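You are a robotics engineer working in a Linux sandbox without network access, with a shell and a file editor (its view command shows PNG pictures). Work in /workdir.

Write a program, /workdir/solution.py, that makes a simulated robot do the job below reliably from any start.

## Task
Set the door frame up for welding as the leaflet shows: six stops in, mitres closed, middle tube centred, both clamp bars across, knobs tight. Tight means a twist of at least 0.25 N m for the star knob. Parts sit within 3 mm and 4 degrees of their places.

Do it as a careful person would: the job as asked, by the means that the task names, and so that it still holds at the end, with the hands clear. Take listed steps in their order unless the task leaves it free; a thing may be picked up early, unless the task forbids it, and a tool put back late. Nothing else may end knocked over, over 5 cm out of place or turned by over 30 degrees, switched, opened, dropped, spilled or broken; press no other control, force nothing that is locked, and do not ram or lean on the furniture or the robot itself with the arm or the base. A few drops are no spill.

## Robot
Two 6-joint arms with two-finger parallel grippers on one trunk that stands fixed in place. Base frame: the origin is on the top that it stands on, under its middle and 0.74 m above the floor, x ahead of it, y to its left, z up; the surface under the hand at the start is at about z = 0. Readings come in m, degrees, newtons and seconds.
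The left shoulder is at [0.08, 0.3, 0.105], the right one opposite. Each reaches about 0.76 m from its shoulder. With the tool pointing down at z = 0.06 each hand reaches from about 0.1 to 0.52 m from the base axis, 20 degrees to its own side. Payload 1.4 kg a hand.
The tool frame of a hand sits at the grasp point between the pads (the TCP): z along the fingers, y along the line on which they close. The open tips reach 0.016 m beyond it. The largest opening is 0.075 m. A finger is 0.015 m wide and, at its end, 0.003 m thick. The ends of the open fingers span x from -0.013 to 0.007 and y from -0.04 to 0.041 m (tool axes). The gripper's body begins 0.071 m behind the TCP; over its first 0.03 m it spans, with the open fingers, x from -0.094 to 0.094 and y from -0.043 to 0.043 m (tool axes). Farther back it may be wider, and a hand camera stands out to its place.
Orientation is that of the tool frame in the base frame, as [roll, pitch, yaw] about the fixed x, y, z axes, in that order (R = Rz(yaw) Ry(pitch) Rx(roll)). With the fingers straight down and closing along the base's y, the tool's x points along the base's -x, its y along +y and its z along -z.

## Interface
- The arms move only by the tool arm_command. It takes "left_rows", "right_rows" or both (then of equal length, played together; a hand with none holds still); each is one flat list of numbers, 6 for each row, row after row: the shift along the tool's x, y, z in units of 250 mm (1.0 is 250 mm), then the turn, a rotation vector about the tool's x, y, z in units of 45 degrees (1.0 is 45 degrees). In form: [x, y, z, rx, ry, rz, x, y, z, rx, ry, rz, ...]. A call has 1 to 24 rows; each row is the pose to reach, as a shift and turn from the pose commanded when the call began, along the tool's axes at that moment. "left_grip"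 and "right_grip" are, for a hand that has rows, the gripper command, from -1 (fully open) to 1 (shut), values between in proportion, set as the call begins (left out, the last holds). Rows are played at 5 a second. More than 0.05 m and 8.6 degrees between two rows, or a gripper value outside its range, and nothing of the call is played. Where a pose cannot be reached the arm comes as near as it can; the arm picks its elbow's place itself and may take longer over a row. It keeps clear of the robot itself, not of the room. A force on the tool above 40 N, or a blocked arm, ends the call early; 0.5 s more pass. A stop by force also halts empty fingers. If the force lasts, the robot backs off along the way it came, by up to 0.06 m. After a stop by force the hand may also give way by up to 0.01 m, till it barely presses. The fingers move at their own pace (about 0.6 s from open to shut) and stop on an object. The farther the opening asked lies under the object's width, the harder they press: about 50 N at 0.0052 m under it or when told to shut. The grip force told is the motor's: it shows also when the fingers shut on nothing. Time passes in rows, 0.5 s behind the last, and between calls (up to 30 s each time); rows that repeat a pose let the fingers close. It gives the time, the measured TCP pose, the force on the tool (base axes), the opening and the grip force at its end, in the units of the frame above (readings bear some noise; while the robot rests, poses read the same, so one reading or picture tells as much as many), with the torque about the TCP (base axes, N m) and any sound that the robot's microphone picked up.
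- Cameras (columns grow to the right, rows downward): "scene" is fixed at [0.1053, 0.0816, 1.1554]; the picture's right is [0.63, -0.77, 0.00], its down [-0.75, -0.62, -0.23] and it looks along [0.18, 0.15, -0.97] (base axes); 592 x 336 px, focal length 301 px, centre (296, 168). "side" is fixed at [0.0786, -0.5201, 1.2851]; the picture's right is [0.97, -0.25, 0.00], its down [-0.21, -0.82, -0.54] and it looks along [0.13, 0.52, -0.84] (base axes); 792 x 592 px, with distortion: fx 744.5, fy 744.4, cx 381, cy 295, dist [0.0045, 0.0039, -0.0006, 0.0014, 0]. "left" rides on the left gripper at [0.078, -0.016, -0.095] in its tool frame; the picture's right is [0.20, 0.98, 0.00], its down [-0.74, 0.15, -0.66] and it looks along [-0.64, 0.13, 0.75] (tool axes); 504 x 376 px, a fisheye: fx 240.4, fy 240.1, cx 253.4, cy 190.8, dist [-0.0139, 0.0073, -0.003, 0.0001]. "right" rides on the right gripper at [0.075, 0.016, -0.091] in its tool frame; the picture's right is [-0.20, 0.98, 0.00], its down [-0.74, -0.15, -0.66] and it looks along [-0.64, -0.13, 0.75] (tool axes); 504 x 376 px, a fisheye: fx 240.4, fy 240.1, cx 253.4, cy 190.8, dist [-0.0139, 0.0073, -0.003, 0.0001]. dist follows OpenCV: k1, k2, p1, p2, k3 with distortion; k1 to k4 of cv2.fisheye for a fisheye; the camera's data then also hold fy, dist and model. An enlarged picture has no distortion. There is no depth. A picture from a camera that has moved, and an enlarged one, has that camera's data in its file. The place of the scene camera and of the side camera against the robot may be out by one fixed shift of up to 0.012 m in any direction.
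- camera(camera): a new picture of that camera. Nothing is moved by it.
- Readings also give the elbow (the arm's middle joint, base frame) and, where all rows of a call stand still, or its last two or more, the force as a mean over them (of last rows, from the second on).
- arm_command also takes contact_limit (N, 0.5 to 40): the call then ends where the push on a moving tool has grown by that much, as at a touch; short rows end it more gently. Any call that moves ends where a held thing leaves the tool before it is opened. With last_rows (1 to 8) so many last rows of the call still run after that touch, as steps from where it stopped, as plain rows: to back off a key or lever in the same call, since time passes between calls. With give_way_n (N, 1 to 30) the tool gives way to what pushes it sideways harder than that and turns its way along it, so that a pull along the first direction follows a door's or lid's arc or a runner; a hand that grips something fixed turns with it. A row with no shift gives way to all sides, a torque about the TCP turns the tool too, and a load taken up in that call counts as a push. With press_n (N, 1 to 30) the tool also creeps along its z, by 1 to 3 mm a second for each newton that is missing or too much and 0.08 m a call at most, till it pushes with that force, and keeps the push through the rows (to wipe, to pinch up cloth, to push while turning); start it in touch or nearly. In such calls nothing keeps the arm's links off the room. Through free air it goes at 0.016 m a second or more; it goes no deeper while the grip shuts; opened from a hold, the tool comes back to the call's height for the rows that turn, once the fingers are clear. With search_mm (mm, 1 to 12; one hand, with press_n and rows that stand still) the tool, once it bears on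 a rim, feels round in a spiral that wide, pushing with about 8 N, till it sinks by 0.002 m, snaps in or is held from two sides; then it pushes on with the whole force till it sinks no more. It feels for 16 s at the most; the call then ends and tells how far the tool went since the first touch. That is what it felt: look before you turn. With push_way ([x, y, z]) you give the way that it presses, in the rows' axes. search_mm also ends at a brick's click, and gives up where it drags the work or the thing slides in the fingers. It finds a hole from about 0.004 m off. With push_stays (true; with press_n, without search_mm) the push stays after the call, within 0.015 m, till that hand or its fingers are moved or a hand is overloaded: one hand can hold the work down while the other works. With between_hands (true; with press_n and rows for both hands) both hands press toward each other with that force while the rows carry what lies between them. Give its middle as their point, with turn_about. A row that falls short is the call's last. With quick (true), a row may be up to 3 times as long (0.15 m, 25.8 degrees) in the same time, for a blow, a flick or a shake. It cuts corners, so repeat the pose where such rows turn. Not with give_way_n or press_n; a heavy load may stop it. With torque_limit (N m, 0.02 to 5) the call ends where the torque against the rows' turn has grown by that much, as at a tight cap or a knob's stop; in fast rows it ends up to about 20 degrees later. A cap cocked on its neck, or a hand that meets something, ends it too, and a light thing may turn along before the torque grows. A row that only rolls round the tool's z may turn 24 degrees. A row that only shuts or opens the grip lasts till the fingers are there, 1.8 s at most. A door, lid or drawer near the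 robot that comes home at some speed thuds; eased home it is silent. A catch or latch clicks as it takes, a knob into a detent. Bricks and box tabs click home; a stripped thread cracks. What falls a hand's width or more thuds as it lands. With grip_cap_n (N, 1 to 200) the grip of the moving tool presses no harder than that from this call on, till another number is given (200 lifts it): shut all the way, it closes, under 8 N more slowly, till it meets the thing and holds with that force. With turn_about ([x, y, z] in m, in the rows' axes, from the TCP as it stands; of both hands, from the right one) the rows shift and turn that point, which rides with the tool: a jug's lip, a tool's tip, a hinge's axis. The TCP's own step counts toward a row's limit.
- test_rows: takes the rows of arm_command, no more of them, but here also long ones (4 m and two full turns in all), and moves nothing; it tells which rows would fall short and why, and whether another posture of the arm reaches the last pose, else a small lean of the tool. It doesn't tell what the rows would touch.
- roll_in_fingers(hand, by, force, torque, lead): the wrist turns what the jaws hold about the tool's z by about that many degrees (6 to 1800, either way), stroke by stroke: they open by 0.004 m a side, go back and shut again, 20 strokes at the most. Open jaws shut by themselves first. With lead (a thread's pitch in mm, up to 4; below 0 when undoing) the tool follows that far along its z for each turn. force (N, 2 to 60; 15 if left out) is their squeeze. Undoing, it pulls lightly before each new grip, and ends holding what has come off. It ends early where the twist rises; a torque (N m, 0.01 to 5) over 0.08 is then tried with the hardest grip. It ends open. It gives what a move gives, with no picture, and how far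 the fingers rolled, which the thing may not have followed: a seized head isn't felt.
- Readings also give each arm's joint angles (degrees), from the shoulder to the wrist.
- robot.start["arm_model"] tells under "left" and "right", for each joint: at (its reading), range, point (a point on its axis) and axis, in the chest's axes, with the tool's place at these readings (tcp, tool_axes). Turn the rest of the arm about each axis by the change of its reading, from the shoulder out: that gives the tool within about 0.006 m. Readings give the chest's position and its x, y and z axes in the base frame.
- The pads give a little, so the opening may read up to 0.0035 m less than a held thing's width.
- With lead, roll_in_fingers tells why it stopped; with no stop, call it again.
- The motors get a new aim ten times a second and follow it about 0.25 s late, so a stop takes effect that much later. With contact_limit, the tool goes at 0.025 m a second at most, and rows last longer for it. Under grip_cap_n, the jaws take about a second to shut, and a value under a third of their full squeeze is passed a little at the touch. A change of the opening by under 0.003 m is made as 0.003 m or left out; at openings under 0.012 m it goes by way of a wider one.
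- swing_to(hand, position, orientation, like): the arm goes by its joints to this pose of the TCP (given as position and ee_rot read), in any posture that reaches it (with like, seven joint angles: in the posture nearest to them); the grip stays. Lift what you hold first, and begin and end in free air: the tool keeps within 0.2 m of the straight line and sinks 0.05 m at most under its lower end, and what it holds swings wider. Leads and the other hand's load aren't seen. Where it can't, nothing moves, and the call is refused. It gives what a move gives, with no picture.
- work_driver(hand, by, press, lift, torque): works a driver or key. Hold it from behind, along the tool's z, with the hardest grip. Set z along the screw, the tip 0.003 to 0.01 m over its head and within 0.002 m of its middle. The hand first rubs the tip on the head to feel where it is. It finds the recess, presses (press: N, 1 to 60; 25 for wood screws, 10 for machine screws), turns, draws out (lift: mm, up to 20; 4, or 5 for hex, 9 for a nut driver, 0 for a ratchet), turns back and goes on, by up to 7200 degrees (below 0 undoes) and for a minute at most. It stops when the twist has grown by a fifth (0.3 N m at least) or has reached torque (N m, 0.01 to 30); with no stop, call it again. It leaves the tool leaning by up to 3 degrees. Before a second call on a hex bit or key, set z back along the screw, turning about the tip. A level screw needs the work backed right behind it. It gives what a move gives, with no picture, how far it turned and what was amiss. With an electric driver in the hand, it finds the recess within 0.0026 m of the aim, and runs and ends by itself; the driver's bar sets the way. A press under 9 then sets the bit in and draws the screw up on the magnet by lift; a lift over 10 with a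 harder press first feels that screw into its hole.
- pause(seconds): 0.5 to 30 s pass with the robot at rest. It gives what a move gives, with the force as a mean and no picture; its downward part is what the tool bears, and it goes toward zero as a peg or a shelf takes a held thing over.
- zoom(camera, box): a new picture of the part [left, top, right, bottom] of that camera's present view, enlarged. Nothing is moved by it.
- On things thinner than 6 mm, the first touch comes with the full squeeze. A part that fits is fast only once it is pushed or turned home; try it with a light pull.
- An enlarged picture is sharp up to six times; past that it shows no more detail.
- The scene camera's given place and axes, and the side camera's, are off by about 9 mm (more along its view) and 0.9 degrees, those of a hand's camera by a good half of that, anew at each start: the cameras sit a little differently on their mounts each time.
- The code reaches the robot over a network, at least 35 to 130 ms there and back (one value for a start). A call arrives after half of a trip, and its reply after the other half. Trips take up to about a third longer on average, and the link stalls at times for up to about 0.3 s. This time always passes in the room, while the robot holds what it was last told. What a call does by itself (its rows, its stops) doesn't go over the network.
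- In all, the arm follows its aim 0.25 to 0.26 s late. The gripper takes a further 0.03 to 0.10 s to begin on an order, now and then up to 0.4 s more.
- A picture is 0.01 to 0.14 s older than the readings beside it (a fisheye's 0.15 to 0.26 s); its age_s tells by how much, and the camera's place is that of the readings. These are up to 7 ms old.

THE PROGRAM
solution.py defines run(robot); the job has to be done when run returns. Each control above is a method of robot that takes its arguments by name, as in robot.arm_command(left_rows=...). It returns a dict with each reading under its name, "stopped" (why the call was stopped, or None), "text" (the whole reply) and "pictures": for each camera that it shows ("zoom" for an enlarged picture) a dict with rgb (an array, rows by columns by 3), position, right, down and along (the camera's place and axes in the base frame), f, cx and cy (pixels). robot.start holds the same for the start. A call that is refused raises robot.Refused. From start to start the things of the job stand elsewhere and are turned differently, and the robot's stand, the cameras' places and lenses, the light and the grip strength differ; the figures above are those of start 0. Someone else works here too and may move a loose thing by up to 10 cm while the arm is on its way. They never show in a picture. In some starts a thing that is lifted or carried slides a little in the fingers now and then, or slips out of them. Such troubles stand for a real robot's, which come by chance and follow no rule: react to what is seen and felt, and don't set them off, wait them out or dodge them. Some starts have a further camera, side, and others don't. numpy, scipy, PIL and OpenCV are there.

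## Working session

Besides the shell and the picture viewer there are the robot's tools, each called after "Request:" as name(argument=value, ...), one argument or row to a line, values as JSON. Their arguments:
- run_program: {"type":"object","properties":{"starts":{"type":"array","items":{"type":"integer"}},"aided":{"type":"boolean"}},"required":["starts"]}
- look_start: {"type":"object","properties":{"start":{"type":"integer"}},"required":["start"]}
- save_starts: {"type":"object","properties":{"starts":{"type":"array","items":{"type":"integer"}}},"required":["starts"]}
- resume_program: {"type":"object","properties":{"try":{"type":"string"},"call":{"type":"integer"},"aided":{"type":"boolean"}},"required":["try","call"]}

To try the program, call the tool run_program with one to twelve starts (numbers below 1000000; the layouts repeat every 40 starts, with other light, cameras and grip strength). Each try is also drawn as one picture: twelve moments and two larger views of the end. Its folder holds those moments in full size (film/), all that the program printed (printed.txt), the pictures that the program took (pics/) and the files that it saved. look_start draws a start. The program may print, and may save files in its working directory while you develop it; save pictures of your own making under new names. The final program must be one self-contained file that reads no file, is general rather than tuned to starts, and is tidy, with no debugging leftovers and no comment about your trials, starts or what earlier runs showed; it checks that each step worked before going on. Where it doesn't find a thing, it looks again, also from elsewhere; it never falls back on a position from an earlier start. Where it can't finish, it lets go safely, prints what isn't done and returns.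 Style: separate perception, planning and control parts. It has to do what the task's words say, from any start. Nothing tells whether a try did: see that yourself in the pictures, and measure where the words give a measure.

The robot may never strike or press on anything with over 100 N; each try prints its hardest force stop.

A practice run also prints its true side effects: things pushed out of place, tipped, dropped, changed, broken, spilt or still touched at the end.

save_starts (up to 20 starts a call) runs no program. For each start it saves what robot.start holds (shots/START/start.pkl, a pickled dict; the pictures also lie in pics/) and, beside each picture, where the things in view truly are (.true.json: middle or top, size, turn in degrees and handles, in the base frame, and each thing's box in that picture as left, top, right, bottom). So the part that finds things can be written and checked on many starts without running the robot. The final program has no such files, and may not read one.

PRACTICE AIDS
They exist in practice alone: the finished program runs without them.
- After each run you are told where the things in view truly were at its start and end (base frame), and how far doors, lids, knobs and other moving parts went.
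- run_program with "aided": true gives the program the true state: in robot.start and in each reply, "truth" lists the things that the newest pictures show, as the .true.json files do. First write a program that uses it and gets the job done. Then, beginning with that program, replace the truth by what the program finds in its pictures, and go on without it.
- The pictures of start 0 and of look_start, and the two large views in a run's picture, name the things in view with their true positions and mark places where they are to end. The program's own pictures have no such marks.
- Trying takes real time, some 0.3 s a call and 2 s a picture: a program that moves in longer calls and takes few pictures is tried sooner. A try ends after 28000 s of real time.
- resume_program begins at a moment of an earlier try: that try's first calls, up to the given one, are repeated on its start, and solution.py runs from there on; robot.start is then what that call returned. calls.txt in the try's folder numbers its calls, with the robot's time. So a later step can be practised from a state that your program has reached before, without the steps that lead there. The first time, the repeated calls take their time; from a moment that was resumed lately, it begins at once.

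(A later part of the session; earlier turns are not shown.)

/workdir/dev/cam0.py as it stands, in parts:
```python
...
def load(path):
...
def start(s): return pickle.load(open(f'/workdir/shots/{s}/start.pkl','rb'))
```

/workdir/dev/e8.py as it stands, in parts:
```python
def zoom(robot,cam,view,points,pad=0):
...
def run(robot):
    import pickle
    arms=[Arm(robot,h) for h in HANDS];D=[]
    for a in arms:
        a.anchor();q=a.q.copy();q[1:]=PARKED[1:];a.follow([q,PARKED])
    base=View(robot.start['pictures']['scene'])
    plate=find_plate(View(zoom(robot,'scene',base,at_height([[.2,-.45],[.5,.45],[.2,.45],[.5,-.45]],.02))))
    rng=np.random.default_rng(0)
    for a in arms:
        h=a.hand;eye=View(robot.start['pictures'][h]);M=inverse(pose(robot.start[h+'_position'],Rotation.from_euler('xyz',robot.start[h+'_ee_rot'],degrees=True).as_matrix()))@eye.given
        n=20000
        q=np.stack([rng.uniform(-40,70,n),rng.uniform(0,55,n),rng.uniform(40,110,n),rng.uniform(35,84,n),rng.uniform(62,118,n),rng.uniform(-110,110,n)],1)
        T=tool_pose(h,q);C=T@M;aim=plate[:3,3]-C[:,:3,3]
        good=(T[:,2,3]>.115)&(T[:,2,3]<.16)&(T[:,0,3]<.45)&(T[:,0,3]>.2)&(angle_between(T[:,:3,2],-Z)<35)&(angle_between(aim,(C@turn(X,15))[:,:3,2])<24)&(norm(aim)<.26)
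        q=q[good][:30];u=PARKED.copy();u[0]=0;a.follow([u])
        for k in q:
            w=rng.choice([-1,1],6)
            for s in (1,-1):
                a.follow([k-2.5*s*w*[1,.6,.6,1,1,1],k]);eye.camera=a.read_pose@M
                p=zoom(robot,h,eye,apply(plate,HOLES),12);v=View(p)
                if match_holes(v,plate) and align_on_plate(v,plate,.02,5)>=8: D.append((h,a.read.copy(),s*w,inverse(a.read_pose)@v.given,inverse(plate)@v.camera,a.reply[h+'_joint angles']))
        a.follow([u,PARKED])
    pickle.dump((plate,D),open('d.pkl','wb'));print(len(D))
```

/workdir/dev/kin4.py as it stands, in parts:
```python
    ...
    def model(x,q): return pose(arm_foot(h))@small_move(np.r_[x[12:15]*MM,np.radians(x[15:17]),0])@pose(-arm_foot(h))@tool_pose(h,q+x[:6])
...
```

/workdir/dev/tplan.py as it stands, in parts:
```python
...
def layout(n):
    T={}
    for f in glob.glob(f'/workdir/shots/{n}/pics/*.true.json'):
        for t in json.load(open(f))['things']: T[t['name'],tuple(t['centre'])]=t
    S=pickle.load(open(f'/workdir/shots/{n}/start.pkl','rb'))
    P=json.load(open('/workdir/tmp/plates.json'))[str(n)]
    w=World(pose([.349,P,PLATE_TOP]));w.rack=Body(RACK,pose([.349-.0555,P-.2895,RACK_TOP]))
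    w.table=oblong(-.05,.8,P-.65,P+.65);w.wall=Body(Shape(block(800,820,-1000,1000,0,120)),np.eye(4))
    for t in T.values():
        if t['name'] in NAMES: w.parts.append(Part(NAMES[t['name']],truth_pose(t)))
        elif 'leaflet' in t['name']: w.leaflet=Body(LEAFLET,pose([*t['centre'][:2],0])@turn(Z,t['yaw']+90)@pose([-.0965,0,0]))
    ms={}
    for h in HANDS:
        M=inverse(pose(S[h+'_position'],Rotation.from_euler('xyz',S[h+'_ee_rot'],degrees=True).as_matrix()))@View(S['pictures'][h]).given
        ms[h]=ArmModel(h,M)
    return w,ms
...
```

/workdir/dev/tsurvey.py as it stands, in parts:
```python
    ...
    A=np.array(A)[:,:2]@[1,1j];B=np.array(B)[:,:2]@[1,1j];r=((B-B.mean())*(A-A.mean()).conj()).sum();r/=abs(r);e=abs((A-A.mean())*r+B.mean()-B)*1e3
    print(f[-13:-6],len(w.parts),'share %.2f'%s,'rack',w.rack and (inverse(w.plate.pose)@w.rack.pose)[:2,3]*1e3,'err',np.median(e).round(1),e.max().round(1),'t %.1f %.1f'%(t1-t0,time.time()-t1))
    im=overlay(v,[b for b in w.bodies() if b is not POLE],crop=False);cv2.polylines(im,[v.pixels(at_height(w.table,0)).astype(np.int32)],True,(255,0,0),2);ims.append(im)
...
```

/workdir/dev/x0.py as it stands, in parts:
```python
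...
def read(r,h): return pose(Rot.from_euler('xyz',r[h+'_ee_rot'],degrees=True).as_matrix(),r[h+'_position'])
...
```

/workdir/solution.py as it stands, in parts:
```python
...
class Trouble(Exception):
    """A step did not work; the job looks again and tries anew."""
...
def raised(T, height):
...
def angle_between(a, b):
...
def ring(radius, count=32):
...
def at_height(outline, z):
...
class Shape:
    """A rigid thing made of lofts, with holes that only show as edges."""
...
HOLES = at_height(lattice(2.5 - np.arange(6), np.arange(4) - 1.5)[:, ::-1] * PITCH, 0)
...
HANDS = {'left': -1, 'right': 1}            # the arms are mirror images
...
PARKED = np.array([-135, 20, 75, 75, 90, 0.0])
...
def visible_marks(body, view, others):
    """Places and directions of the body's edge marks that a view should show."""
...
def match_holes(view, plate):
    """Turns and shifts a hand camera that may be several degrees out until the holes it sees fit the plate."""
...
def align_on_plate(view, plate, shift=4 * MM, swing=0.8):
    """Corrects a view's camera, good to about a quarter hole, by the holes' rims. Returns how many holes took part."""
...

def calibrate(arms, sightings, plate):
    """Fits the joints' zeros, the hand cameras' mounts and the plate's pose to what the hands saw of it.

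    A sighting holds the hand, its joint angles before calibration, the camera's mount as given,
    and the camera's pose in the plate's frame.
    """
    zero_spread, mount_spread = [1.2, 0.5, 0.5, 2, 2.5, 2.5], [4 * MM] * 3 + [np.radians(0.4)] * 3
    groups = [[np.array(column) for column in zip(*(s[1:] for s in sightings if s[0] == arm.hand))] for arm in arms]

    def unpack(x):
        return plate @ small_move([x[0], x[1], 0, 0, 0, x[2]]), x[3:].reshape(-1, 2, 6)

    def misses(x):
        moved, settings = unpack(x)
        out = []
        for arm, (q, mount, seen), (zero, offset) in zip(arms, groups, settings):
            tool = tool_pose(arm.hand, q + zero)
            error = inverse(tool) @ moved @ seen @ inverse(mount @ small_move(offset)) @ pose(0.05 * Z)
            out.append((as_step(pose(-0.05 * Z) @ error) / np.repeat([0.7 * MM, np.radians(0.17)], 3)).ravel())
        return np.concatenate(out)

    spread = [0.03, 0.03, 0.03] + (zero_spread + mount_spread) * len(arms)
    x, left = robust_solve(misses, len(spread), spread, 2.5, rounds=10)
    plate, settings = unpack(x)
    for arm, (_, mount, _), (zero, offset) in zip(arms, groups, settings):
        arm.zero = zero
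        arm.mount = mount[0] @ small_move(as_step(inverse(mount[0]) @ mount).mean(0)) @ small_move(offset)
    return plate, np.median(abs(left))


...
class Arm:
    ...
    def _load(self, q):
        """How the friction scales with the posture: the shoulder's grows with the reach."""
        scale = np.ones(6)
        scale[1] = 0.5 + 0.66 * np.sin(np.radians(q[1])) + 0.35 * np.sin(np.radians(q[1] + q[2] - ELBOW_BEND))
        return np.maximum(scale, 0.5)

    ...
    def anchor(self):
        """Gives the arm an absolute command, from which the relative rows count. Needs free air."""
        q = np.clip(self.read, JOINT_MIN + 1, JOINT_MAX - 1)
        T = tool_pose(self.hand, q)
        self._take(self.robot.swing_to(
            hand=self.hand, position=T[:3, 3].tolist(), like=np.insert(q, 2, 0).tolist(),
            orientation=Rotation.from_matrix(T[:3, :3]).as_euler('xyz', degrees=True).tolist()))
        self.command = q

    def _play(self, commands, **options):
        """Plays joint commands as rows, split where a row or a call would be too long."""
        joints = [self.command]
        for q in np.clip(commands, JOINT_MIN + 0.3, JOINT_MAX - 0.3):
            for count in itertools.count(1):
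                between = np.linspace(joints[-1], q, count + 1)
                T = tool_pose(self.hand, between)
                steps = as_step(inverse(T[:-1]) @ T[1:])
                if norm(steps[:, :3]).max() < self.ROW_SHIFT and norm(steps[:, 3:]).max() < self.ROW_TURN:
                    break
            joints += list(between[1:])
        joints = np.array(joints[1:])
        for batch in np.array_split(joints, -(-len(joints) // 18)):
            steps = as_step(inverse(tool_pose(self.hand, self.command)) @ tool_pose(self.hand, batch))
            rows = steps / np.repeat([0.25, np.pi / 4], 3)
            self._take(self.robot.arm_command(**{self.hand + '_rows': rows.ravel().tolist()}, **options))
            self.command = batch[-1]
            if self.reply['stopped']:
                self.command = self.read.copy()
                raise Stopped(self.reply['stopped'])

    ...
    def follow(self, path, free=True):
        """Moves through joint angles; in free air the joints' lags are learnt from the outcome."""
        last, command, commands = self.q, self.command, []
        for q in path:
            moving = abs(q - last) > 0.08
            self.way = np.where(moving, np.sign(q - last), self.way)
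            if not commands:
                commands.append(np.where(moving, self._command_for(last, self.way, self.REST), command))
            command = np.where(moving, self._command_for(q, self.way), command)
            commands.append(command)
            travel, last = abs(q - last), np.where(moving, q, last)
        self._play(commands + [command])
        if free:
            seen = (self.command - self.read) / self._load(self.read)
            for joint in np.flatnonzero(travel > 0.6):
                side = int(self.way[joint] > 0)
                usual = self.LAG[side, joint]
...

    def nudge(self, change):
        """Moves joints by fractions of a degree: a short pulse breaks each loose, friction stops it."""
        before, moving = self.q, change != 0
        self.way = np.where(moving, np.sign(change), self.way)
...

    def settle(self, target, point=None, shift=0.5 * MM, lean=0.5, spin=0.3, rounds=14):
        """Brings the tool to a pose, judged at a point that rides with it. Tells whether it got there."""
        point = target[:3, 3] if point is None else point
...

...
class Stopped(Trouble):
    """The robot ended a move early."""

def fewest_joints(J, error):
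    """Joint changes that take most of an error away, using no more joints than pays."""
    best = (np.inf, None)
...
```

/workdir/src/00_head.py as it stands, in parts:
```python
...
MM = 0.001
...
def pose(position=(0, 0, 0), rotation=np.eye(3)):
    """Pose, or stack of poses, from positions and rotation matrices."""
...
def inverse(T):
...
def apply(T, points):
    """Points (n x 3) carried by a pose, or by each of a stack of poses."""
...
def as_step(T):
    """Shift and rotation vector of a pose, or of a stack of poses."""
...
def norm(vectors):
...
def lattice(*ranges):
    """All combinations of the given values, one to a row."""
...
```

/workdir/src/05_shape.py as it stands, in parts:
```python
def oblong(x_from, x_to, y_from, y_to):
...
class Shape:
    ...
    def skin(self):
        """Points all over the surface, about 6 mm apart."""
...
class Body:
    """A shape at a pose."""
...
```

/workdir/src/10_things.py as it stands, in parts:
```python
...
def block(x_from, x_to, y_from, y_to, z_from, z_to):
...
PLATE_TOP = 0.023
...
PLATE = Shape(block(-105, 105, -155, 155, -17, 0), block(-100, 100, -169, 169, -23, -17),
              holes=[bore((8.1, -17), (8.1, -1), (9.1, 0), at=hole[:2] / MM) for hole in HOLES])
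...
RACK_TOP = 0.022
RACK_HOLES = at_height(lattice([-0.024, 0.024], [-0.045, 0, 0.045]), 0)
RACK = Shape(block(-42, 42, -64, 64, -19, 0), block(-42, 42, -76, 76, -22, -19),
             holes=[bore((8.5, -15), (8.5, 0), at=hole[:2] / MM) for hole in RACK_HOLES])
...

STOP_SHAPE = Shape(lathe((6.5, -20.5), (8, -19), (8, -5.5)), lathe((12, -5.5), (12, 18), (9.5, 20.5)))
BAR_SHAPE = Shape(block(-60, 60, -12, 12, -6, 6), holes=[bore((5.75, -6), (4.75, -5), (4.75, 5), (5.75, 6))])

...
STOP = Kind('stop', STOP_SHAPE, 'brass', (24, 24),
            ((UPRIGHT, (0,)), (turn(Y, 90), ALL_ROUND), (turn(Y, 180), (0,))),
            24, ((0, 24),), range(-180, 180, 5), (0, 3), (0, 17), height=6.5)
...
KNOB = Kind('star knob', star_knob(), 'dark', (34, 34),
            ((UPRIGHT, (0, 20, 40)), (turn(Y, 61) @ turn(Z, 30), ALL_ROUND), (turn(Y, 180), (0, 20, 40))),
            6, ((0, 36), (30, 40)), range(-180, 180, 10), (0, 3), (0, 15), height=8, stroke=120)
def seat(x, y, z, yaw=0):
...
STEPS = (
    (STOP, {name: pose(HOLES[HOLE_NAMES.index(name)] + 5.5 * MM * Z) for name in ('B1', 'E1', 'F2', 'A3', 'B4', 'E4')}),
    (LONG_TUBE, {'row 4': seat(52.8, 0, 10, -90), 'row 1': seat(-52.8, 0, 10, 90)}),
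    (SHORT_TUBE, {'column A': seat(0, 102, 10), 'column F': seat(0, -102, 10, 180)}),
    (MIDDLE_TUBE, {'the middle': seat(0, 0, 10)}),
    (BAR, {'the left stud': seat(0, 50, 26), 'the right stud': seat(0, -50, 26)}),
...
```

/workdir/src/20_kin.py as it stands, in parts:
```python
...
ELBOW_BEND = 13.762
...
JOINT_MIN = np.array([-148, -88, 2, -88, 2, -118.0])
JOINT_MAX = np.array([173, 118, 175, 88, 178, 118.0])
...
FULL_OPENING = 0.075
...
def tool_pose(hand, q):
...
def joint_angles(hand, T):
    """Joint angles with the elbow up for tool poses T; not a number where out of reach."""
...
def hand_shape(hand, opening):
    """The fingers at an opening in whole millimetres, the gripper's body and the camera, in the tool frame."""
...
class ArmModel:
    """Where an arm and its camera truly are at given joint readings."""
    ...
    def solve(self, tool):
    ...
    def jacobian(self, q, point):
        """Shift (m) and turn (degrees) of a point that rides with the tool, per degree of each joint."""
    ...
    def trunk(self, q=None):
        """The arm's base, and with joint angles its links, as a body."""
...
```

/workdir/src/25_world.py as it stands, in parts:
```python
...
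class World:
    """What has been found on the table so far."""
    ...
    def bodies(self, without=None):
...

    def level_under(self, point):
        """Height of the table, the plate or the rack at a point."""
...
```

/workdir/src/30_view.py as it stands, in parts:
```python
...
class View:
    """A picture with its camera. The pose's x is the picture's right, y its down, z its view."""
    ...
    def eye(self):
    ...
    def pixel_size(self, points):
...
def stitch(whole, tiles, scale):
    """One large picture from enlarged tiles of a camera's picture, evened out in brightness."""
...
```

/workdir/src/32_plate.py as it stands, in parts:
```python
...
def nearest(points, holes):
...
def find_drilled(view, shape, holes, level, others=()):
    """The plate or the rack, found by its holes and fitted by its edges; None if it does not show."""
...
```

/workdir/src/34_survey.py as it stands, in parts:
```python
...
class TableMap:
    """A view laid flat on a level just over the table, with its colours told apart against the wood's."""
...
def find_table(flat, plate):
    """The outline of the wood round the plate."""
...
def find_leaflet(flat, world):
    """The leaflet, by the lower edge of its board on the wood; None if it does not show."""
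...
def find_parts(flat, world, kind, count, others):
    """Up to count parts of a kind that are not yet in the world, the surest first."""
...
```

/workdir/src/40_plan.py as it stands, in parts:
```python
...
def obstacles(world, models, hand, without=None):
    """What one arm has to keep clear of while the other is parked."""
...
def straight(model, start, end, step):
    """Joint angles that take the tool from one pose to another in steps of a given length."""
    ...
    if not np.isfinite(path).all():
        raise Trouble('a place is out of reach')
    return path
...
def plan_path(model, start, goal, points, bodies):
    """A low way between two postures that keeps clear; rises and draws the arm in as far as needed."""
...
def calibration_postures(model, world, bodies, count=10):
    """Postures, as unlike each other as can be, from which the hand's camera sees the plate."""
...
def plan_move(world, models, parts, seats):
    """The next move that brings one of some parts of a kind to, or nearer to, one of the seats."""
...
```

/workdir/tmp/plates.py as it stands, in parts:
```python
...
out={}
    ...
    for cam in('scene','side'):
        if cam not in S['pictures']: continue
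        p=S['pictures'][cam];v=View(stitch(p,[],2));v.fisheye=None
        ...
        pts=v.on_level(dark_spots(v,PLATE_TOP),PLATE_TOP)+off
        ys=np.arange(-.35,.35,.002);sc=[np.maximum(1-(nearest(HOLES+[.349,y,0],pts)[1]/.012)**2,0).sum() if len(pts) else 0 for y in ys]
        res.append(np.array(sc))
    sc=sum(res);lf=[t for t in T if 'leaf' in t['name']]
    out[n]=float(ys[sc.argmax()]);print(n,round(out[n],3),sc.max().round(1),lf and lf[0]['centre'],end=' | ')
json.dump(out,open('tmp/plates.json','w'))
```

View /workdir/tmp/a.png

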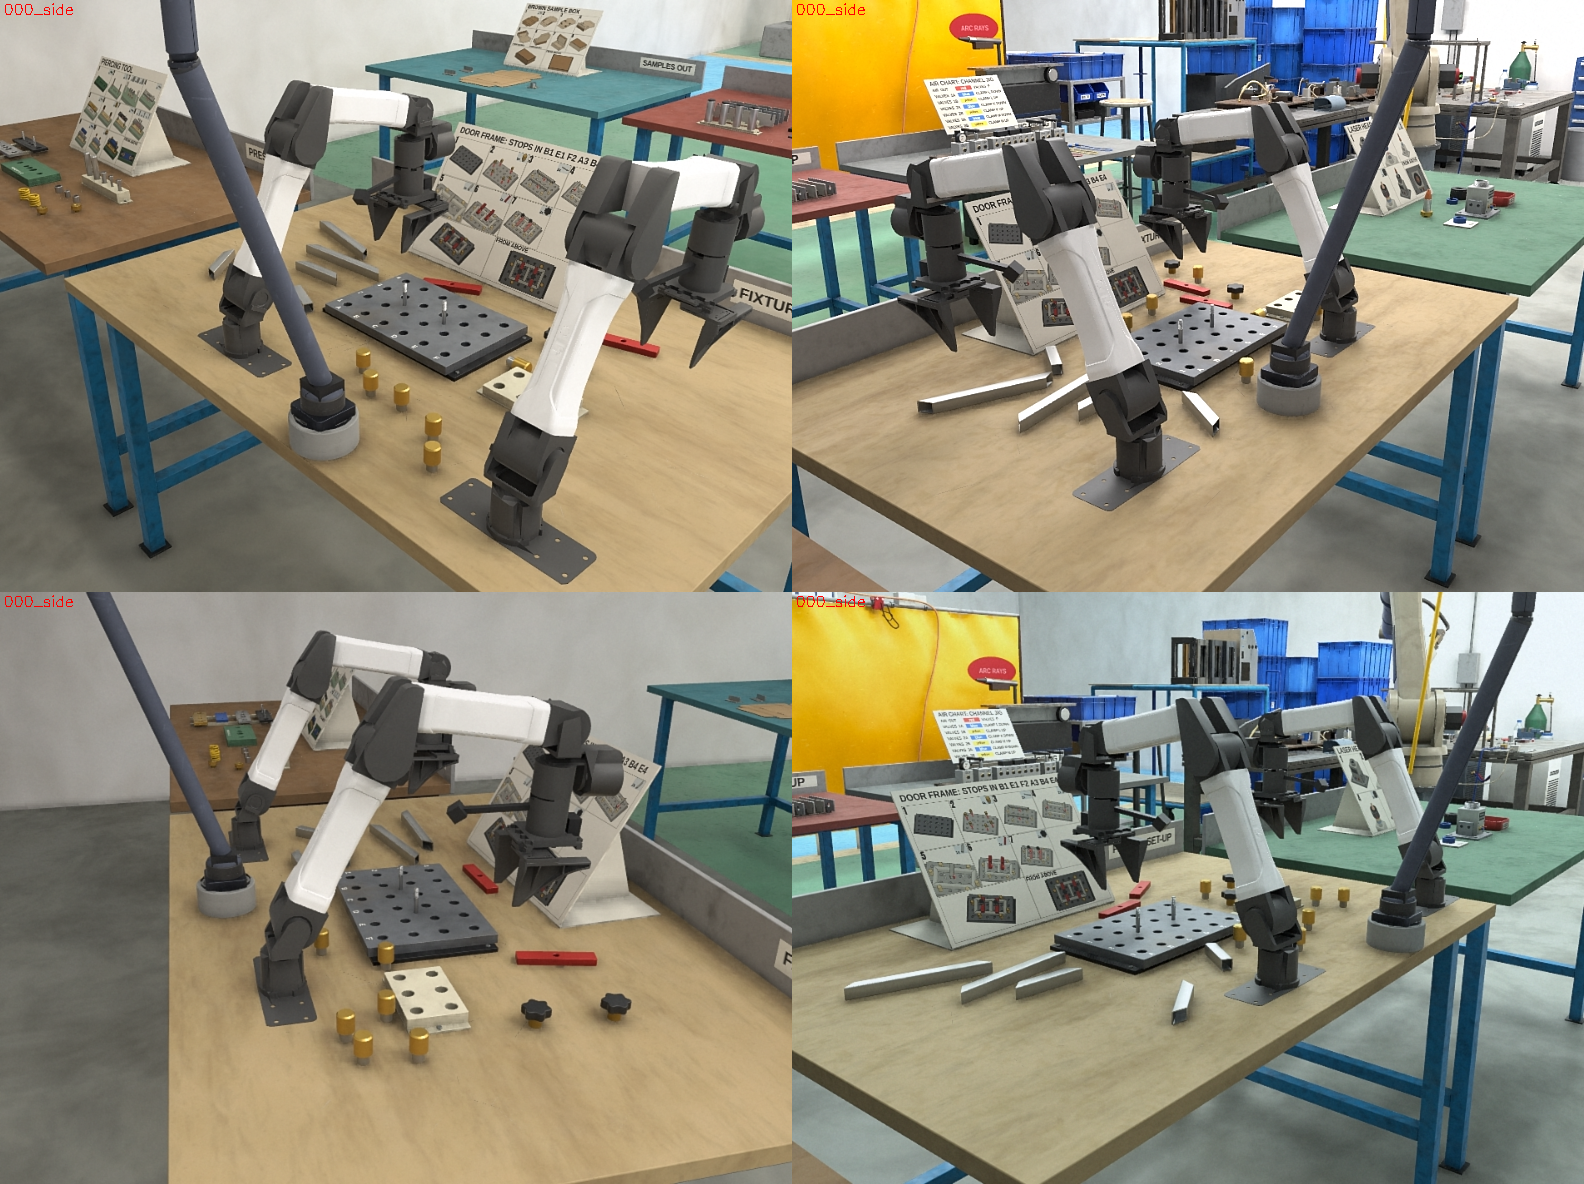

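```bash
cd /workdir && python3 - <<'E'
s=open('tmp/plates.py').read()
s=s.replace("ys=np.arange(-.35,.35,.002);sc=[np.maximum(1-(nearest(HOLES+[.349,y,0],pts)[1]/.012)**2,0).sum() if len(pts) else 0 for y in ys]",
"ys=lattice(np.arange(.2,.46,.05),np.arange(-.35,.36,.05));H=np.r_[HOLES,RACK_HOLES+[-.0555,-.2895,0]];sc=[np.maximum(1-(nearest(H+[x,y,0],pts)[1]/.014)**2,0).sum()-10*sum(abs(t['centre'][0]-x)<.112 and abs(t['centre'][1]-y)<.178 for t in T) if len(pts) else 0 for x,y in ys]")
s=s.replace("out[n]=float(ys[sc.argmax()]);print(n,round(out[n],3),sc.max().round(1),lf and lf[0]['centre'],end=' | ')","out[n]=ys[sc.argmax()].round(2).tolist();print(n,out[n],np.sort(sc)[-2:].round(),end=' | ')")
open('tmp/plates.py','w').write(s)
s=open('dev/tplan.py').read()
s=s.replace("P=json.load","PX,P=json.load").replace("[.349,P,","[PX,P,").replace(".349-.0555","PX-.0555").replace("oblong(-.05,.8,","oblong(PX-.4,PX+.45,").replace("np.eye(4))\n    for t","pose([PX-.35,0,0]))\n    for t")
open('dev/tplan.py','w').write(s)
E
python3 tmp/plates.py
```

```text
0 [0.35, 0.25] [16. 23.] | 1 [0.35, 0.05] [20. 26.] | 2 [0.35, -0.0] [23. 29.] | 3 [0.35, -0.15] [17. 22.] | 4 [0.35, 0.25] [20. 22.] | 5 [0.35, 0.25] [21. 28.] | 6 [0.35, -0.25] [24. 29.] | 7 [0.35, 0.15] [24. 30.] | 8 [0.35, -0.05] [21. 25.] | 9 [0.35, -0.15] [24. 29.] | 10 [0.35, 0.25] [12. 18.] | 11 [0.35, 0.15] [22. 25.] | 12 [0.35, -0.05] [21. 24.] | 13 [0.35, 0.25] [16. 23.] | 14 [0.3, -0.1] [21. 25.] | 15 [0.35, 0.05] [21. 29.] | 16 [0.35, 0.15] [18. 24.] | 17 [0.35, 0.15] [17. 25.] | 18 [0.35, 0.15] [22. 28.] | 19 [0.35, 0.05] [23. 30.] | 20 [0.35, 0.05] [24. 30.] | 21 [0.35, 0.15] [19. 25.] | 22 [0.35, 0.25] [22. 27.] | 23 [0.35, 0.25] [14. 20.] | 24 [0.35, 0.05] [23. 30.] | 25 [0.35, -0.15] [24. 29.] | 26 [0.35, 0.25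] [12. 17.] | 27 [0.35, 0.25] [19. 21.] | 28 [0.35, -0.25] [24. 30.] | 29 [0.35, 0.25] [19. 22.] | 30 [0.35, 0.15] [21. 26.] | 31 [0.35, 0.25] [19. 21.] | 32 [0.35, 0.25] [19. 22.] | 33 [0.35, 0.25] [15. 19.] | 34 [0.25, -0.1] [22. 26.] | 35 [0.35, -0.15] [20. 24.] | 36 [0.35, -0.25] [20. 27.] | 37 [0.35, 0.25] [12. 18.] | 38 [0.35, 0.15] [20. 26.] | 39 [0.35, 0.15] [24. 29.] | 
```

```bash
cd /workdir && cat > src/50_control.py <<'E'
# ======================================================================================
# Control
# ======================================================================================

class Stopped(Trouble):
    """The robot ended a move early."""


def fewest_joints(J, error):
    """Joint changes that take most of an error away, using no more joints than pays."""
    best = (np.inf, None)
    for used in itertools.product((False, True), repeat=6):
        part = J * used
        change = np.linalg.solve(part.T @ part + 0.5 * np.eye(6), part.T @ error)
        cost = ((error - part @ change) ** 2).sum() + 0.25 * sum(used) + 0.5 * change @ change
        if any(used) and cost < best[0]:
            best = (cost, change)
    return best[1]


class Arm:
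    """Drives one arm by its joints and makes up for their friction and backlash.

    A joint trails its command by a lag that depends on the way it last moved, and the link
    trails the motor by the backlash. Joint angles in and out of this class are the links'.
    """
    LAG = np.array([[-0.42, -1.25, -1.40, -1.35, -1.0, -0.75], [0.42, 1.15, 0.90, 1.30, 1.0, 0.75]])
    BACKLASH = np.array([0.16, 0.10, 0.03, 0.21, 0.25, 0.20])
    BREAKAWAY = np.array([0.25, 0.35, 0.30, 0.35, 0.30, 0.25])      # what a pulse needs beyond the lag
    REST = 0.75                                                     # share of the lag kept at rest
    ROW_SHIFT, ROW_TURN = 0.042, np.radians(7.8)

    def __init__(self, robot, hand):
        self.robot, self.hand = robot, hand
        self._take(robot.start)
        self.eye = View(robot.start['pictures'][hand])
        self.model = ArmModel(hand, inverse(self.read_pose) @ self.eye.given)
        self.lag, self.breakaway = self.LAG.copy(), np.tile(self.BREAKAWAY, (2, 1))
        self.way, self.command = np.ones(6), self.read
        self.load = None            # the part in the fingers
        self.held = None            # its pose in the tool frame

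    # ---- state

    def _take(self, reply):
        rotation = Rotation.from_euler('xyz', reply[self.hand + '_ee_rot'], degrees=True).as_matrix()
        self.read_pose = pose(reply[self.hand + '_position'], rotation)
        self.read = joint_angles(self.hand, self.read_pose)
        if not np.isfinite(self.read).all():
            self.read = np.delete(np.array(reply[self.hand + '_joint angles'], float), 2)
        self.width, self.reply = reply[self.hand + '_width'], reply

    @property
    def q(self):
        return self.read - self.BACKLASH * self.way

    @property
    def tool(self):
        return self.model.tool(self.q)

    @property
    def body(self):
        return Body(hand_shape(self.hand, round(self.width / MM)), self.tool)

    @staticmethod
    def _friction(q):
        """How the friction scales with the posture: the shoulder's grows with the reach."""
        scale = np.ones(6)
        scale[1] = 0.5 + 0.66 * np.sin(np.radians(q[1])) + 0.35 * np.sin(np.radians(q[1] + q[2] - ELBOW_BEND))
        return np.maximum(scale, 0.5)

    def _command_for(self, q, share=1.0):
        return q + self.BACKLASH * self.way + share * np.where(self.way > 0, self.lag[1], self.lag[0]) * self._friction(q)

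    # ---- calls

    def anchor(self):
        """Gives the arm an absolute command, from which the relative rows count. Needs free air."""
        q = np.clip(self.read, JOINT_MIN + 1, JOINT_MAX - 1)
        T = tool_pose(self.hand, q)
        self._take(self.robot.swing_to(
            hand=self.hand, position=T[:3, 3].tolist(), like=np.insert(q, 2, 0).tolist(),
            orientation=Rotation.from_matrix(T[:3, :3]).as_euler('xyz', degrees=True).tolist()))
        self.command = q

    def _play(self, commands, **options):
        """Plays joint commands as rows, split where a row or a call would be too long."""
        joints = [self.command]
        for q in np.clip(commands, JOINT_MIN + 0.3, JOINT_MAX - 0.3):
            for count in itertools.count(1):
                between = np.linspace(joints[-1], q, count + 1)
                T = tool_pose(self.hand, between)
                steps = as_step(inverse(T[:-1]) @ T[1:])
                if norm(steps[:, :3]).max() < self.ROW_SHIFT and norm(steps[:, 3:]).max() < self.ROW_TURN:
                    break
            joints += list(between[1:])
        joints = np.array(joints[1:])
        for batch in np.array_split(joints, -(-len(joints) // 18)):
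            steps = as_step(inverse(tool_pose(self.hand, self.command)) @ tool_pose(self.hand, batch))
            rows = steps / np.repeat([0.25, np.pi / 4], 3)
            self._take(self.robot.arm_command(**{self.hand + '_rows': rows.ravel().tolist()}, **options))
            self.command = batch[-1]
            if self.reply['stopped']:
                self.command = self.read.copy()
                raise Stopped(self.reply['stopped'])

    # ---- moves

    def follow(self, path, free=True, **options):
        """Moves through joint angles; in free air the joints' lags are learnt from the outcome."""
        last, command, commands, travel = self.q, self.command, [], np.zeros(6)
        for q in path:
            moving, before = abs(q - last) > 0.08, self.way
            self.way = np.where(moving, np.sign(q - last), self.way)
            if (self.way != before).any() or not commands:
                commands.append(np.where(moving & ((self.way != before) | (not commands)),
                                         self._command_for(last, self.REST), command))
            command = np.where(moving, self._command_for(q), command)
            commands.append(command)
            travel = travel * (self.way == before) + moving * abs(q - last)
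            last = np.where(moving, q, last)
        self._play(commands + [command], **options)
        if free:
            seen = (self.command - self.read) / self._friction(self.read)
            for joint in np.flatnonzero(travel > 0.8):
                side = int(self.way[joint] > 0)
                usual = self.LAG[side, joint]
                self.lag[side, joint] += 0.3 * (np.clip(seen[joint], usual - 0.8, usual + 0.8) - self.lag[side, joint])

    def move_to(self, tool, step=0.012, **options):
        self.follow(straight(self.model, self.tool, tool, step), **options)

    def nudge(self, change):
        """Moves joints by fractions of a degree: a short pulse breaks each loose, friction stops it."""
        before, moving = self.q, change != 0
        self.way = np.where(moving, np.sign(change), self.way)
        side, joints = (self.way > 0).astype(int), np.arange(6)
        rest = np.where(moving, self._command_for(before, self.REST), self.command)
        pulse = self._command_for(before + 1.2 * change) + self.way * self.breakaway[side, joints]
        after = self._command_for(before + change, self.REST)
        self._play([rest, np.where(moving, pulse, rest), np.where(moving, after, rest)])
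        short = (change - (self.q - before)) * self.way
        self.breakaway[side, joints] += moving * np.clip(0.6 * short, -0.15, 0.15)
        self.breakaway = np.clip(self.breakaway, -0.3, 0.9)

    def settle(self, target, point=None, shift=0.5 * MM, height=MM, lean=0.6, spin=0.4, rounds=12):
        """Brings the tool to a pose, judged at a point that rides with it. Tells whether it got there."""
        point = target[:3, 3] if point is None else point
        scale = np.array([shift, shift, height, lean, lean, spin])
        for _ in range(rounds):
            wanted = target @ inverse(self.tool)
            here = apply(inverse(wanted), point[None])[0]
            error = np.r_[point - here, np.degrees(as_step(wanted)[3:])] / scale
            if max(norm(error[:2]), abs(error[2]), norm(error[3:5]), abs(error[5])) < 1:
                return True
            self.nudge(np.clip(fewest_joints(self.model.jacobian(self.q, here) / scale[:, None], error), -2, 2))
        return False

    def set_opening(self, opening, rows=4, **options):
        self._play([self.command] * rows, **{self.hand + '_grip': 1 - 2 * min(opening / FULL_OPENING, 1)}, **options)

    # ---- pictures

    def look(self, points=None, margin=0):
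        """A picture from the hand: the whole, or enlarged round some points."""
        camera = self.eye.camera = self.tool @ self.model.mount
        if points is None:
            picture = self.robot.camera(camera=self.hand)['pictures'][self.hand]
        else:
            pixels, border = self.eye.pixels(points), margin / self.eye.pixel_size(points).mean()
            low = np.clip(pixels.min(0) - border, 0, self.eye.size - 20)
            high = np.clip(pixels.max(0) + border, low + 20, self.eye.size)
            picture = self.robot.zoom(camera=self.hand, box=[*map(float, low), *map(float, high)])['pictures']['zoom']
        view = View(picture)
        view.camera = camera @ inverse(self.read_pose @ self.model.given_mount) @ view.given
        return view


def overview(robot, tiles=3):
    """A sharp picture of all that the scene camera sees."""
    whole = robot.camera(camera='scene')['pictures']['scene']
    size = np.array(whole['rgb'].shape[1::-1]) / tiles
    boxes = [np.r_[corner * size, (corner + 1) * size].tolist() for corner in lattice(range(tiles), range(tiles))]
    return View(stitch(whole, [robot.zoom(camera='scene', box=box)['pictures']['zoom'] for box in boxes], tiles))


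E
python3 - <<'E'
import pickle,json,glob,numpy as np
exec(open('/workdir/dev/lib.py').read())
D=pickle.load(open('/workdir/runs/013_start5/d.pkl','rb'))
for c in D['close'][:3]:
    a,b=View(c['pic']),View(c['wide']);print(as_step(inverse(a.given)@b.given),a.centre,a.focal,a.size)
print([as_step(inverse(m)@D['cal'][0][2])*1e3 for h,q,m,p in D['cal'][:4]])
E
```

```text
[-0. -0. -0.  0.  0.  0.] [257.  538.1] [1032.8 1032.8] [504 504]
[ 0. -0. -0. -0.  0.  0.] [269.2 566.3] [1070. 1070.] [504 504]
[ 0.  0.  0. -0.  0.  0.] [268.9 598.2] [1073.8 1073.8] [504 504]
[array([0., 0., 0., 0., 0., 0.]), array([-0.42,  0.27,  0.24,  0.07, -0.67,  2.71]), array([-0.01,  0.02,  0.54, -1.35, -1.35,  1.92]), array([-0.78,  0.17,  0.31, -0.79, -2.07,  1.89])]
```

```bash
cd /workdir && python3 - <<'E'
s=open('src/50_control.py').read()
s=s.replace("""        view = View(picture)
        view.camera = camera @ inverse(self.read_pose @ self.model.given_mount) @ view.given
        return view
""","""        return View(picture, camera)
""")
open('src/50_control.py','w').write(s)
s=open('src/34_survey.py').read()
s+='''def find_furniture(view):
    """The world without its loose parts; corrects the view's camera by the plate. None if the plate does not show."""
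    plate = find_drilled(view, PLATE, HOLES, PLATE_TOP)
    if plate is None:
        return None
    world = World(plate.pose)
    align_on_plate([view], world, 0.01, 0.6, search=True)
    world.rack = find_drilled(view, RACK, RACK_HOLES, RACK_TOP, [world.plate])
    world.table = find_table(TableMap(view, world.table), world.plate)
    world.leaflet = find_leaflet(TableMap(view, world.table), world)
    world.wall = Body(WALL, pose(world.table[:, 0].max() * X))
    return world


def update_parts(view, world, others):
    """Forgets the parts that are no longer where they were, and looks for all that are missing."""
    for part in world.parts[::-1]:
        around = [*others, *world.bodies(part)]
        if len(visible_marks(part, view, around)[0]) > 0.5 * len(visible_marks(part, view, [])[0]):
            if fit_body(part, [view], [1.5 * MM] * 2 + [0.3 * MM, 0, 0, 1], around, search=False)[1] < 0.42:
                world.parts.remove(part)
    flat = TableMap(view, world.table)
    for kind, seats in STEPS:
        missing = len(seats) - len(world.of_kind(kind))
        if missing > 0:
            world.parts += find_parts(flat, world, kind, missing, others)


'''
open('src/34_survey.py','w').write(s)
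s=open('src/25_world.py').read()
s=s.replace('''    def level_under(''','''    def of_kind(self, kind):
        return [part for part in self.parts if part.kind is kind]

    def open_seats(self, kind):
        taken = [part.seat for part in self.of_kind(kind)]
        return {name: at for name, at in dict(STEPS)[kind].items() if name not in taken}

    def level_under(''')
open('src/25_world.py','w').write(s)
s=open('src/10_things.py').read()
s=s.replace("\nSTOP_SHAPE =","WALL = Shape(block(0, 20, -1000, 1000, 0, 125))\n\nSTOP_SHAPE =")
open('src/10_things.py','w').write(s)
E
cat > src/60_job.py <<'E'
# ======================================================================================
# The job
# ======================================================================================

class Job:
    """Sets the frame up step by step; after any trouble it looks again and goes on from what it sees."""

    def __init__(self, robot):
        self.robot, self.world, self.scene_camera = robot, None, None
        self.arms = {hand: Arm(robot, hand) for hand in HANDS}
        self.models = {hand: arm.model for hand, arm in self.arms.items()}

    # ---- getting about

    def travel(self, arm, q):
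        """Takes one arm through the air to a posture, with the other one parked."""
        for other in self.arms.values():
            if other is not arm and q is not PARKED:
                self.park(other)
        points = arm.body.shape.skin[::4]
        if arm.load:
            points = np.r_[points, apply(arm.held, arm.load.shape.skin[::2])]
        arm.follow(plan_path(arm.model, arm.q, q, points, obstacles(self.world, self.models, arm.hand, arm.load)))

    def hover_over(self, arm, tool):
        arm.model.fix = np.eye(4)
        q = arm.model.solve(raised(tool, HOVER))
        if not np.isfinite(q).all():
            raise Trouble('a place is out of reach')
        self.travel(arm, q)

    def park(self, arm):
        if abs(arm.q - PARKED).max() > 4:
            self.travel(arm, PARKED)

    # ---- looking

    def get_ready(self):
        rest = {hand: arm.q for hand, arm in self.arms.items()}
        for arm in self.arms.values():
            arm.anchor()
            arm.follow([np.r_[arm.q[0], PARKED[1:]], PARKED])
        view = overview(self.robot)
        self.world = find_furniture(view)
        self.scene_camera = view.camera
        update_parts(view, self.world, [model.trunk(PARKED) for model in self.models.values()])
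        for hand, arm in self.arms.items():
            self.calibrate(arm, rest[hand])

    def calibrate(self, arm, rest):
        world, sightings = self.world, []
        for q in calibration_postures(arm.model, world, obstacles(world, self.models, arm.hand)):
            self.travel(arm, q)
            view = arm.look(apply(world.plate.pose, HOLES), 0.015)
            if match_holes(view, world.plate.pose) and align_on_plate([view], world, 3 * MM, 1)[1] > 0.4:
                sightings.append((arm.q, view.camera))
        calibrate(arm.model, sightings, rest)

    def survey(self):
        for arm in self.arms.values():
            self.park(arm)
        view = overview(self.robot)
        view.camera = self.scene_camera
        update_parts(view, self.world, [model.trunk(PARKED) for model in self.models.values()])

    def sight_plate(self, arm, near, parts=()):
        """Corrects the arm's model by what its camera sees of the plate round a point."""
        view = arm.look(near + at_height(ring(0.085, 8), 0))
        fix, share = align_on_plate([view], self.world, 2.5 * MM, 0.5, [arm.body, *parts], search=True)
        if share < 0.35:
            raise Trouble('the plate does not show')
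        arm.model.fix = fix @ arm.model.fix

    def sight_part(self, arm, part):
        """Finds a part under the hand again and corrects the arm's model by it."""
        others = [arm.body, *self.world.bodies(part)]
        view = arm.look(part.corners, 0.02)
        found, share = fit_body(part, [view], [4 * MM, 4 * MM, 3 * MM, 0, 0, 3], others)
        if share < 0.4:
            self.world.parts.remove(part)
            raise Trouble(f'a {part.kind.name} is not where it was')
        shift = pose(part.position - found[:3, 3])
        arm.model.fix, part.pose = shift @ arm.model.fix, shift @ found

    def sight_load(self, arm):
        """Finds how the held part sits in the fingers."""
        part = arm.load
        part.pose = arm.tool @ arm.held
        view = arm.look(part.corners, 0.008)
        part.pose, share = fit_body(part, [view], [2.5 * MM, 0.8 * MM, 2.5 * MM, 0.5, 2, 0.5], [arm.body], arm.tool[:3, :3])
        if share < 0.35:
            raise Trouble(f'the {part.kind.name} does not show in the fingers')
        arm.held = inverse(arm.tool) @ part.pose

    # ---- handling

    def pick(self, hold):
        arm, part = self.arms[hold.hand], hold.site.part
        twin = inverse(part.pose) @ hold.at
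        arm.set_opening(hold.opening, rows=1)
        self.hover_over(arm, hold.tool)
        self.sight_part(arm, part)
        part.pose = part.pose @ twin
        tool = part.pose @ hold.grasp
        slack = (hold.opening - hold.width) / 8
        for height in (0.022, 0):
            arm.move_to(raised(tool, height))
            arm.settle(raised(tool, height), shift=slack, height=1.5 * MM + height, lean=1.2, spin=1, rounds=6)
        arm.set_opening(0)
        if abs(arm.width + 1.5 * MM - hold.width) > 4.5 * MM:
            raise Trouble(f'the fingers missed a {part.kind.name}')
        arm.load, arm.held, part.seat = part, inverse(arm.tool) @ part.pose, None
        arm.held = pose(-Y * (arm.held @ pose(hold.grasp[:3, 3]))[1, 3]) @ arm.held
        arm.move_to(raised(arm.tool, HOVER))

    def bring_load(self, arm, at, **precision):
        """Brings the held part to a pose near by."""
        arm.move_to(at @ inverse(arm.held), precision.pop('step', 0.012))
        return arm.settle(at @ inverse(arm.held), at[:3, 3], **precision)

    def release(self, arm, opening, at):
        arm.set_opening(opening)
        arm.load.pose, arm.load = at, None
        arm.move_to(raised(arm.tool, HOVER))

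    def put_down(self, hold):
        arm = self.arms[hold.hand]
        self.hover_over(arm, hold.tool)
        self.sight_load(arm)
        self.bring_load(arm, raised(hold.at, 0.01), shift=3 * MM, height=2 * MM, lean=1.2, spin=2, rounds=3)
        arm.move_to(raised(hold.at, -4 * MM) @ inverse(arm.held), 3 * MM, free=False)
        self.release(arm, hold.opening, hold.at)

    def put_in_seat(self, hold):
        arm = self.arms[hold.hand]
        part, entry = arm.load, arm.load.kind.entry
        self.hover_over(arm, hold.tool)
        self.sight_load(arm)
        self.sight_plate(arm, hold.at[:3, 3])
        self.bring_load(arm, hold.at @ pose(entry))
        if part.kind is KNOB:
            return self.screw_on(arm, hold)
        if part.kind is STOP:
            arm.move_to(raised(hold.at, -4 * MM) @ inverse(arm.held), 3 * MM, free=False)
        else:
            arm.move_to(hold.at @ pose(entry * Y + 2 * MM * Z) @ inverse(arm.held), 4 * MM, free=False)
            self.bring_load(arm, raised(hold.at, MM), shift=0.4 * MM, spin=0.25)
        self.release(arm, hold.opening, hold.at)
        part.seat = hold.site.seat
        self.inspect(arm, part, hold.at)

    def inspect(self, arm, part, seat):
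        self.sight_plate(arm, seat[:3, 3])
        view = arm.look(part.corners, 0.008)
        spread = [0.3 * MM, 0.3 * MM, 3 * MM, 1, 1, 0] if part.kind is STOP else [2 * MM, 2 * MM, 0.2 * MM, 0, 0, 1.5]
        part.pose, share = fit_body(part, [view], spread, [arm.body, *self.world.bodies(part)], seat[:3, :3])
        return as_step(inverse(seat) @ part.pose), share

    def screw_on(self, arm, hold):
        raise SystemExit

    # ---- the whole

    def let_go(self):
        for arm in self.arms.values():
            if abs(arm.q - PARKED).max() > 4:
                arm.set_opening(min(arm.width + 0.014, FULL_OPENING))
                arm.load = None
                arm.move_to(raised(arm.tool, 0.03))

    def work(self):
        for kind, _ in STEPS:
            for _ in range(16):
                seats = self.world.open_seats(kind)
                loose = [part for part in self.world.of_kind(kind) if not part.seat]
                if not seats:
                    break
                try:
                    for model in self.models.values():
                        model.fix = np.eye(4)
                    move = loose and plan_move(self.world, self.models, loose, seats)
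                    if not move:
                        print('no plan', kind.name)
                        break
                    self.pick(move[0])
                    (self.put_in_seat if move[1].site.seat else self.put_down)(move[1])
                except Trouble as trouble:
                    print(trouble)
                    self.let_go()
                    self.survey()


def run(robot):
    job = Job(robot)
    job.get_ready()
    job.work()
E
cat > dev/debug.py <<'E'
# ---- development hooks
import pickle, time, traceback, builtins
np.set_printoptions(linewidth=200, suppress=True, precision=2)
_LOG = open('log.txt', 'w'); _S = dict(n=0, depth=0, t=0., calls=0, job=None, ims=[], sheet=0)
def log(*a):
    builtins.print('%5.0f %4d' % (_S['t'], _S['calls']), ' ' * _S['depth'], *a, file=_LOG, flush=True)
def print(*a):
    log('PRINT', *a); builtins.print(*a)
def _st(T):
    s = as_step(T); return np.r_[s[:3] * 1e3, np.degrees(s[3:])].round(1)
def _wrap(cls, name, before=None, after=None):
    f = getattr(cls, name)
    def g(self, *a, **k):
        if before: log(name, before(self, *a, **k))
        _S['depth'] += 1
        try: r = f(self, *a, **k)
        finally: _S['depth'] -= 1
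        if after: log(name, '->', after(self, r, *a, **k))
        return r
    setattr(cls, name, g)
def _overlay(view, body, others, size=300):
    P = view.pixels(visible_marks(body, view, others)[0]); k = size / view.size.max()
    im = np.zeros((size, size, 3), np.uint8); r = cv2.resize(view.rgb[:, :, ::-1], None, fx=k, fy=k, interpolation=cv2.INTER_AREA); im[:r.shape[0], :r.shape[1]] = r[:size, :size]
    for p in (P + .5) * k - .5: cv2.circle(im, tuple((p * 16).round().astype(int).tolist()), 8, (0, 0, 255), -1, cv2.LINE_AA, 4)
    return im
def _flush():
    ims = _S['ims']
    if not ims: return
    ims += [ims[0] * 0] * (-len(ims) % 5)
    cv2.imwrite('sheet%02d.jpg' % _S['sheet'], np.vstack([np.hstack(ims[i:i + 5]) for i in range(0, len(ims), 5)])); _S['sheet'] += 1; _S['ims'] = []
_fit = fit_body
def fit_body(body, views, spread, others=(), *a, **k):
    p, s = _fit(body, views, spread, others, *a, **k)
    if views[0].size.max() < 600 and _S.get('ready') and not _S.get('quiet'):
        name = getattr(getattr(body, 'kind', None), 'name', 'plate'); _S['n'] += 1
        log('fit#%d' % _S['n'], name, 'share %.2f' % s, 'moved', np.r_[(p[:3, 3] - body.position) * 1e3, _st(p @ inverse(body.pose))[3:]].round(1))
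        im = _overlay(views[0], Body(body.shape, p), others); cv2.putText(im, '%d %.2f' % (_S['n'], s), (3, 14), 0, .5, (255, 0, 0), 2); _S['ims'].append(im)
        if len(_S['ims']) == 20: _flush()
    return p, s
def _take_after(self, reply, f=Arm._take):
    f(self, reply); _S['t'] = reply.get('time', 0)
    if reply.get('stopped'): log('STOPPED', reply['stopped'])
    for line in reply.get('text', '').split('\n'):
        if 'sound' in line or 'heard' in line: log('SOUND', line[:200])
Arm._take = _take_after
def _err(arm, T): return 'err', np.r_[(arm.tool - T)[:3, 3] * 1e3, _st(arm.tool @ inverse(T))[3:]].round(1), 'F', arm.reply[arm.hand + '_force']
def _fmt(t): return ' '.join(map(str, t))
_wrap(Arm, 'move_to', after=lambda s, r, T, *a, **k: _fmt(_err(s, T)))
_wrap(Arm, 'settle', after=lambda s, r, T, *a, **k: _fmt((r, *_err(s, T))))
_wrap(Arm, 'set_opening', after=lambda s, r, o, *a, **k: '%.1f w %.1f' % (o * 1e3, s.width * 1e3))
def _h(s, h): return '%s %s %s at %s lean %d gap %d q %s' % (h.hand, h.site.kind.name, h.site.seat, (h.at[:3, 3] * 1e3).round(), angle_between(h.tool[:3, 2], -Z), round((h.opening - h.width) * 1e3), s.models[h.hand].solve(h.tool).round())
for _n in ('pick', 'put_down', 'put_in_seat'): _wrap(Job, _n, before=_h)
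def _parts(s, *a): return ' '.join('%s%s%s' % (p.kind.name.replace(' ', '')[:5], (p.position * 1e3).round().astype(int).tolist(), '+' if p.seat else '') for p in s.world.parts) + ' n=%d' % len(s.world.parts)
_wrap(Job, 'survey', after=_parts)
_wrap(Job, 'get_ready', after=lambda s, r: (_S.update(ready=1), _fmt((s.world.plate.position, _parts(s))))[1])
_wrap(Job, 'inspect', after=lambda s, r, arm, part, seat, *a: _fmt((part.kind.name, _st(inverse(seat) @ part.pose))))
_cal = calibrate
def calibrate(model, sightings, rest):
    e = _cal(model, sightings, rest); log('calibrate', model.hand, len(sightings), '%.2f' % e, model.zero, model.foot[:3, 3] * 1e3); return e
class _Robot:
    def __init__(self, r): self._r = r
    def __getattr__(self, n):
        v = getattr(self._r, n)
        if n in ('start', 'Refused'): return v
        def g(*a, **k):
            _S['calls'] += 1; return v(*a, **k)
        return g
_run = run
def run(robot):
    t0 = time.time()
    try: _run(_Robot(robot))
    except SystemExit: log('exit')
    except Exception: log(traceback.format_exc()); builtins.print(traceback.format_exc()[-600:])
    log('END real %.0f cpu %.0f' % (time.time() - t0, time.process_time())); _flush()
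E
cat > b.sh <<'E'
#!/bin/sh
cat src/*.py dev/debug.py "$@" > solution.py && python3 -m py_compile solution.py && wc -l solution.py
E
chmod +x b.sh; ./b.sh
```

```text
1615 solution.py
```

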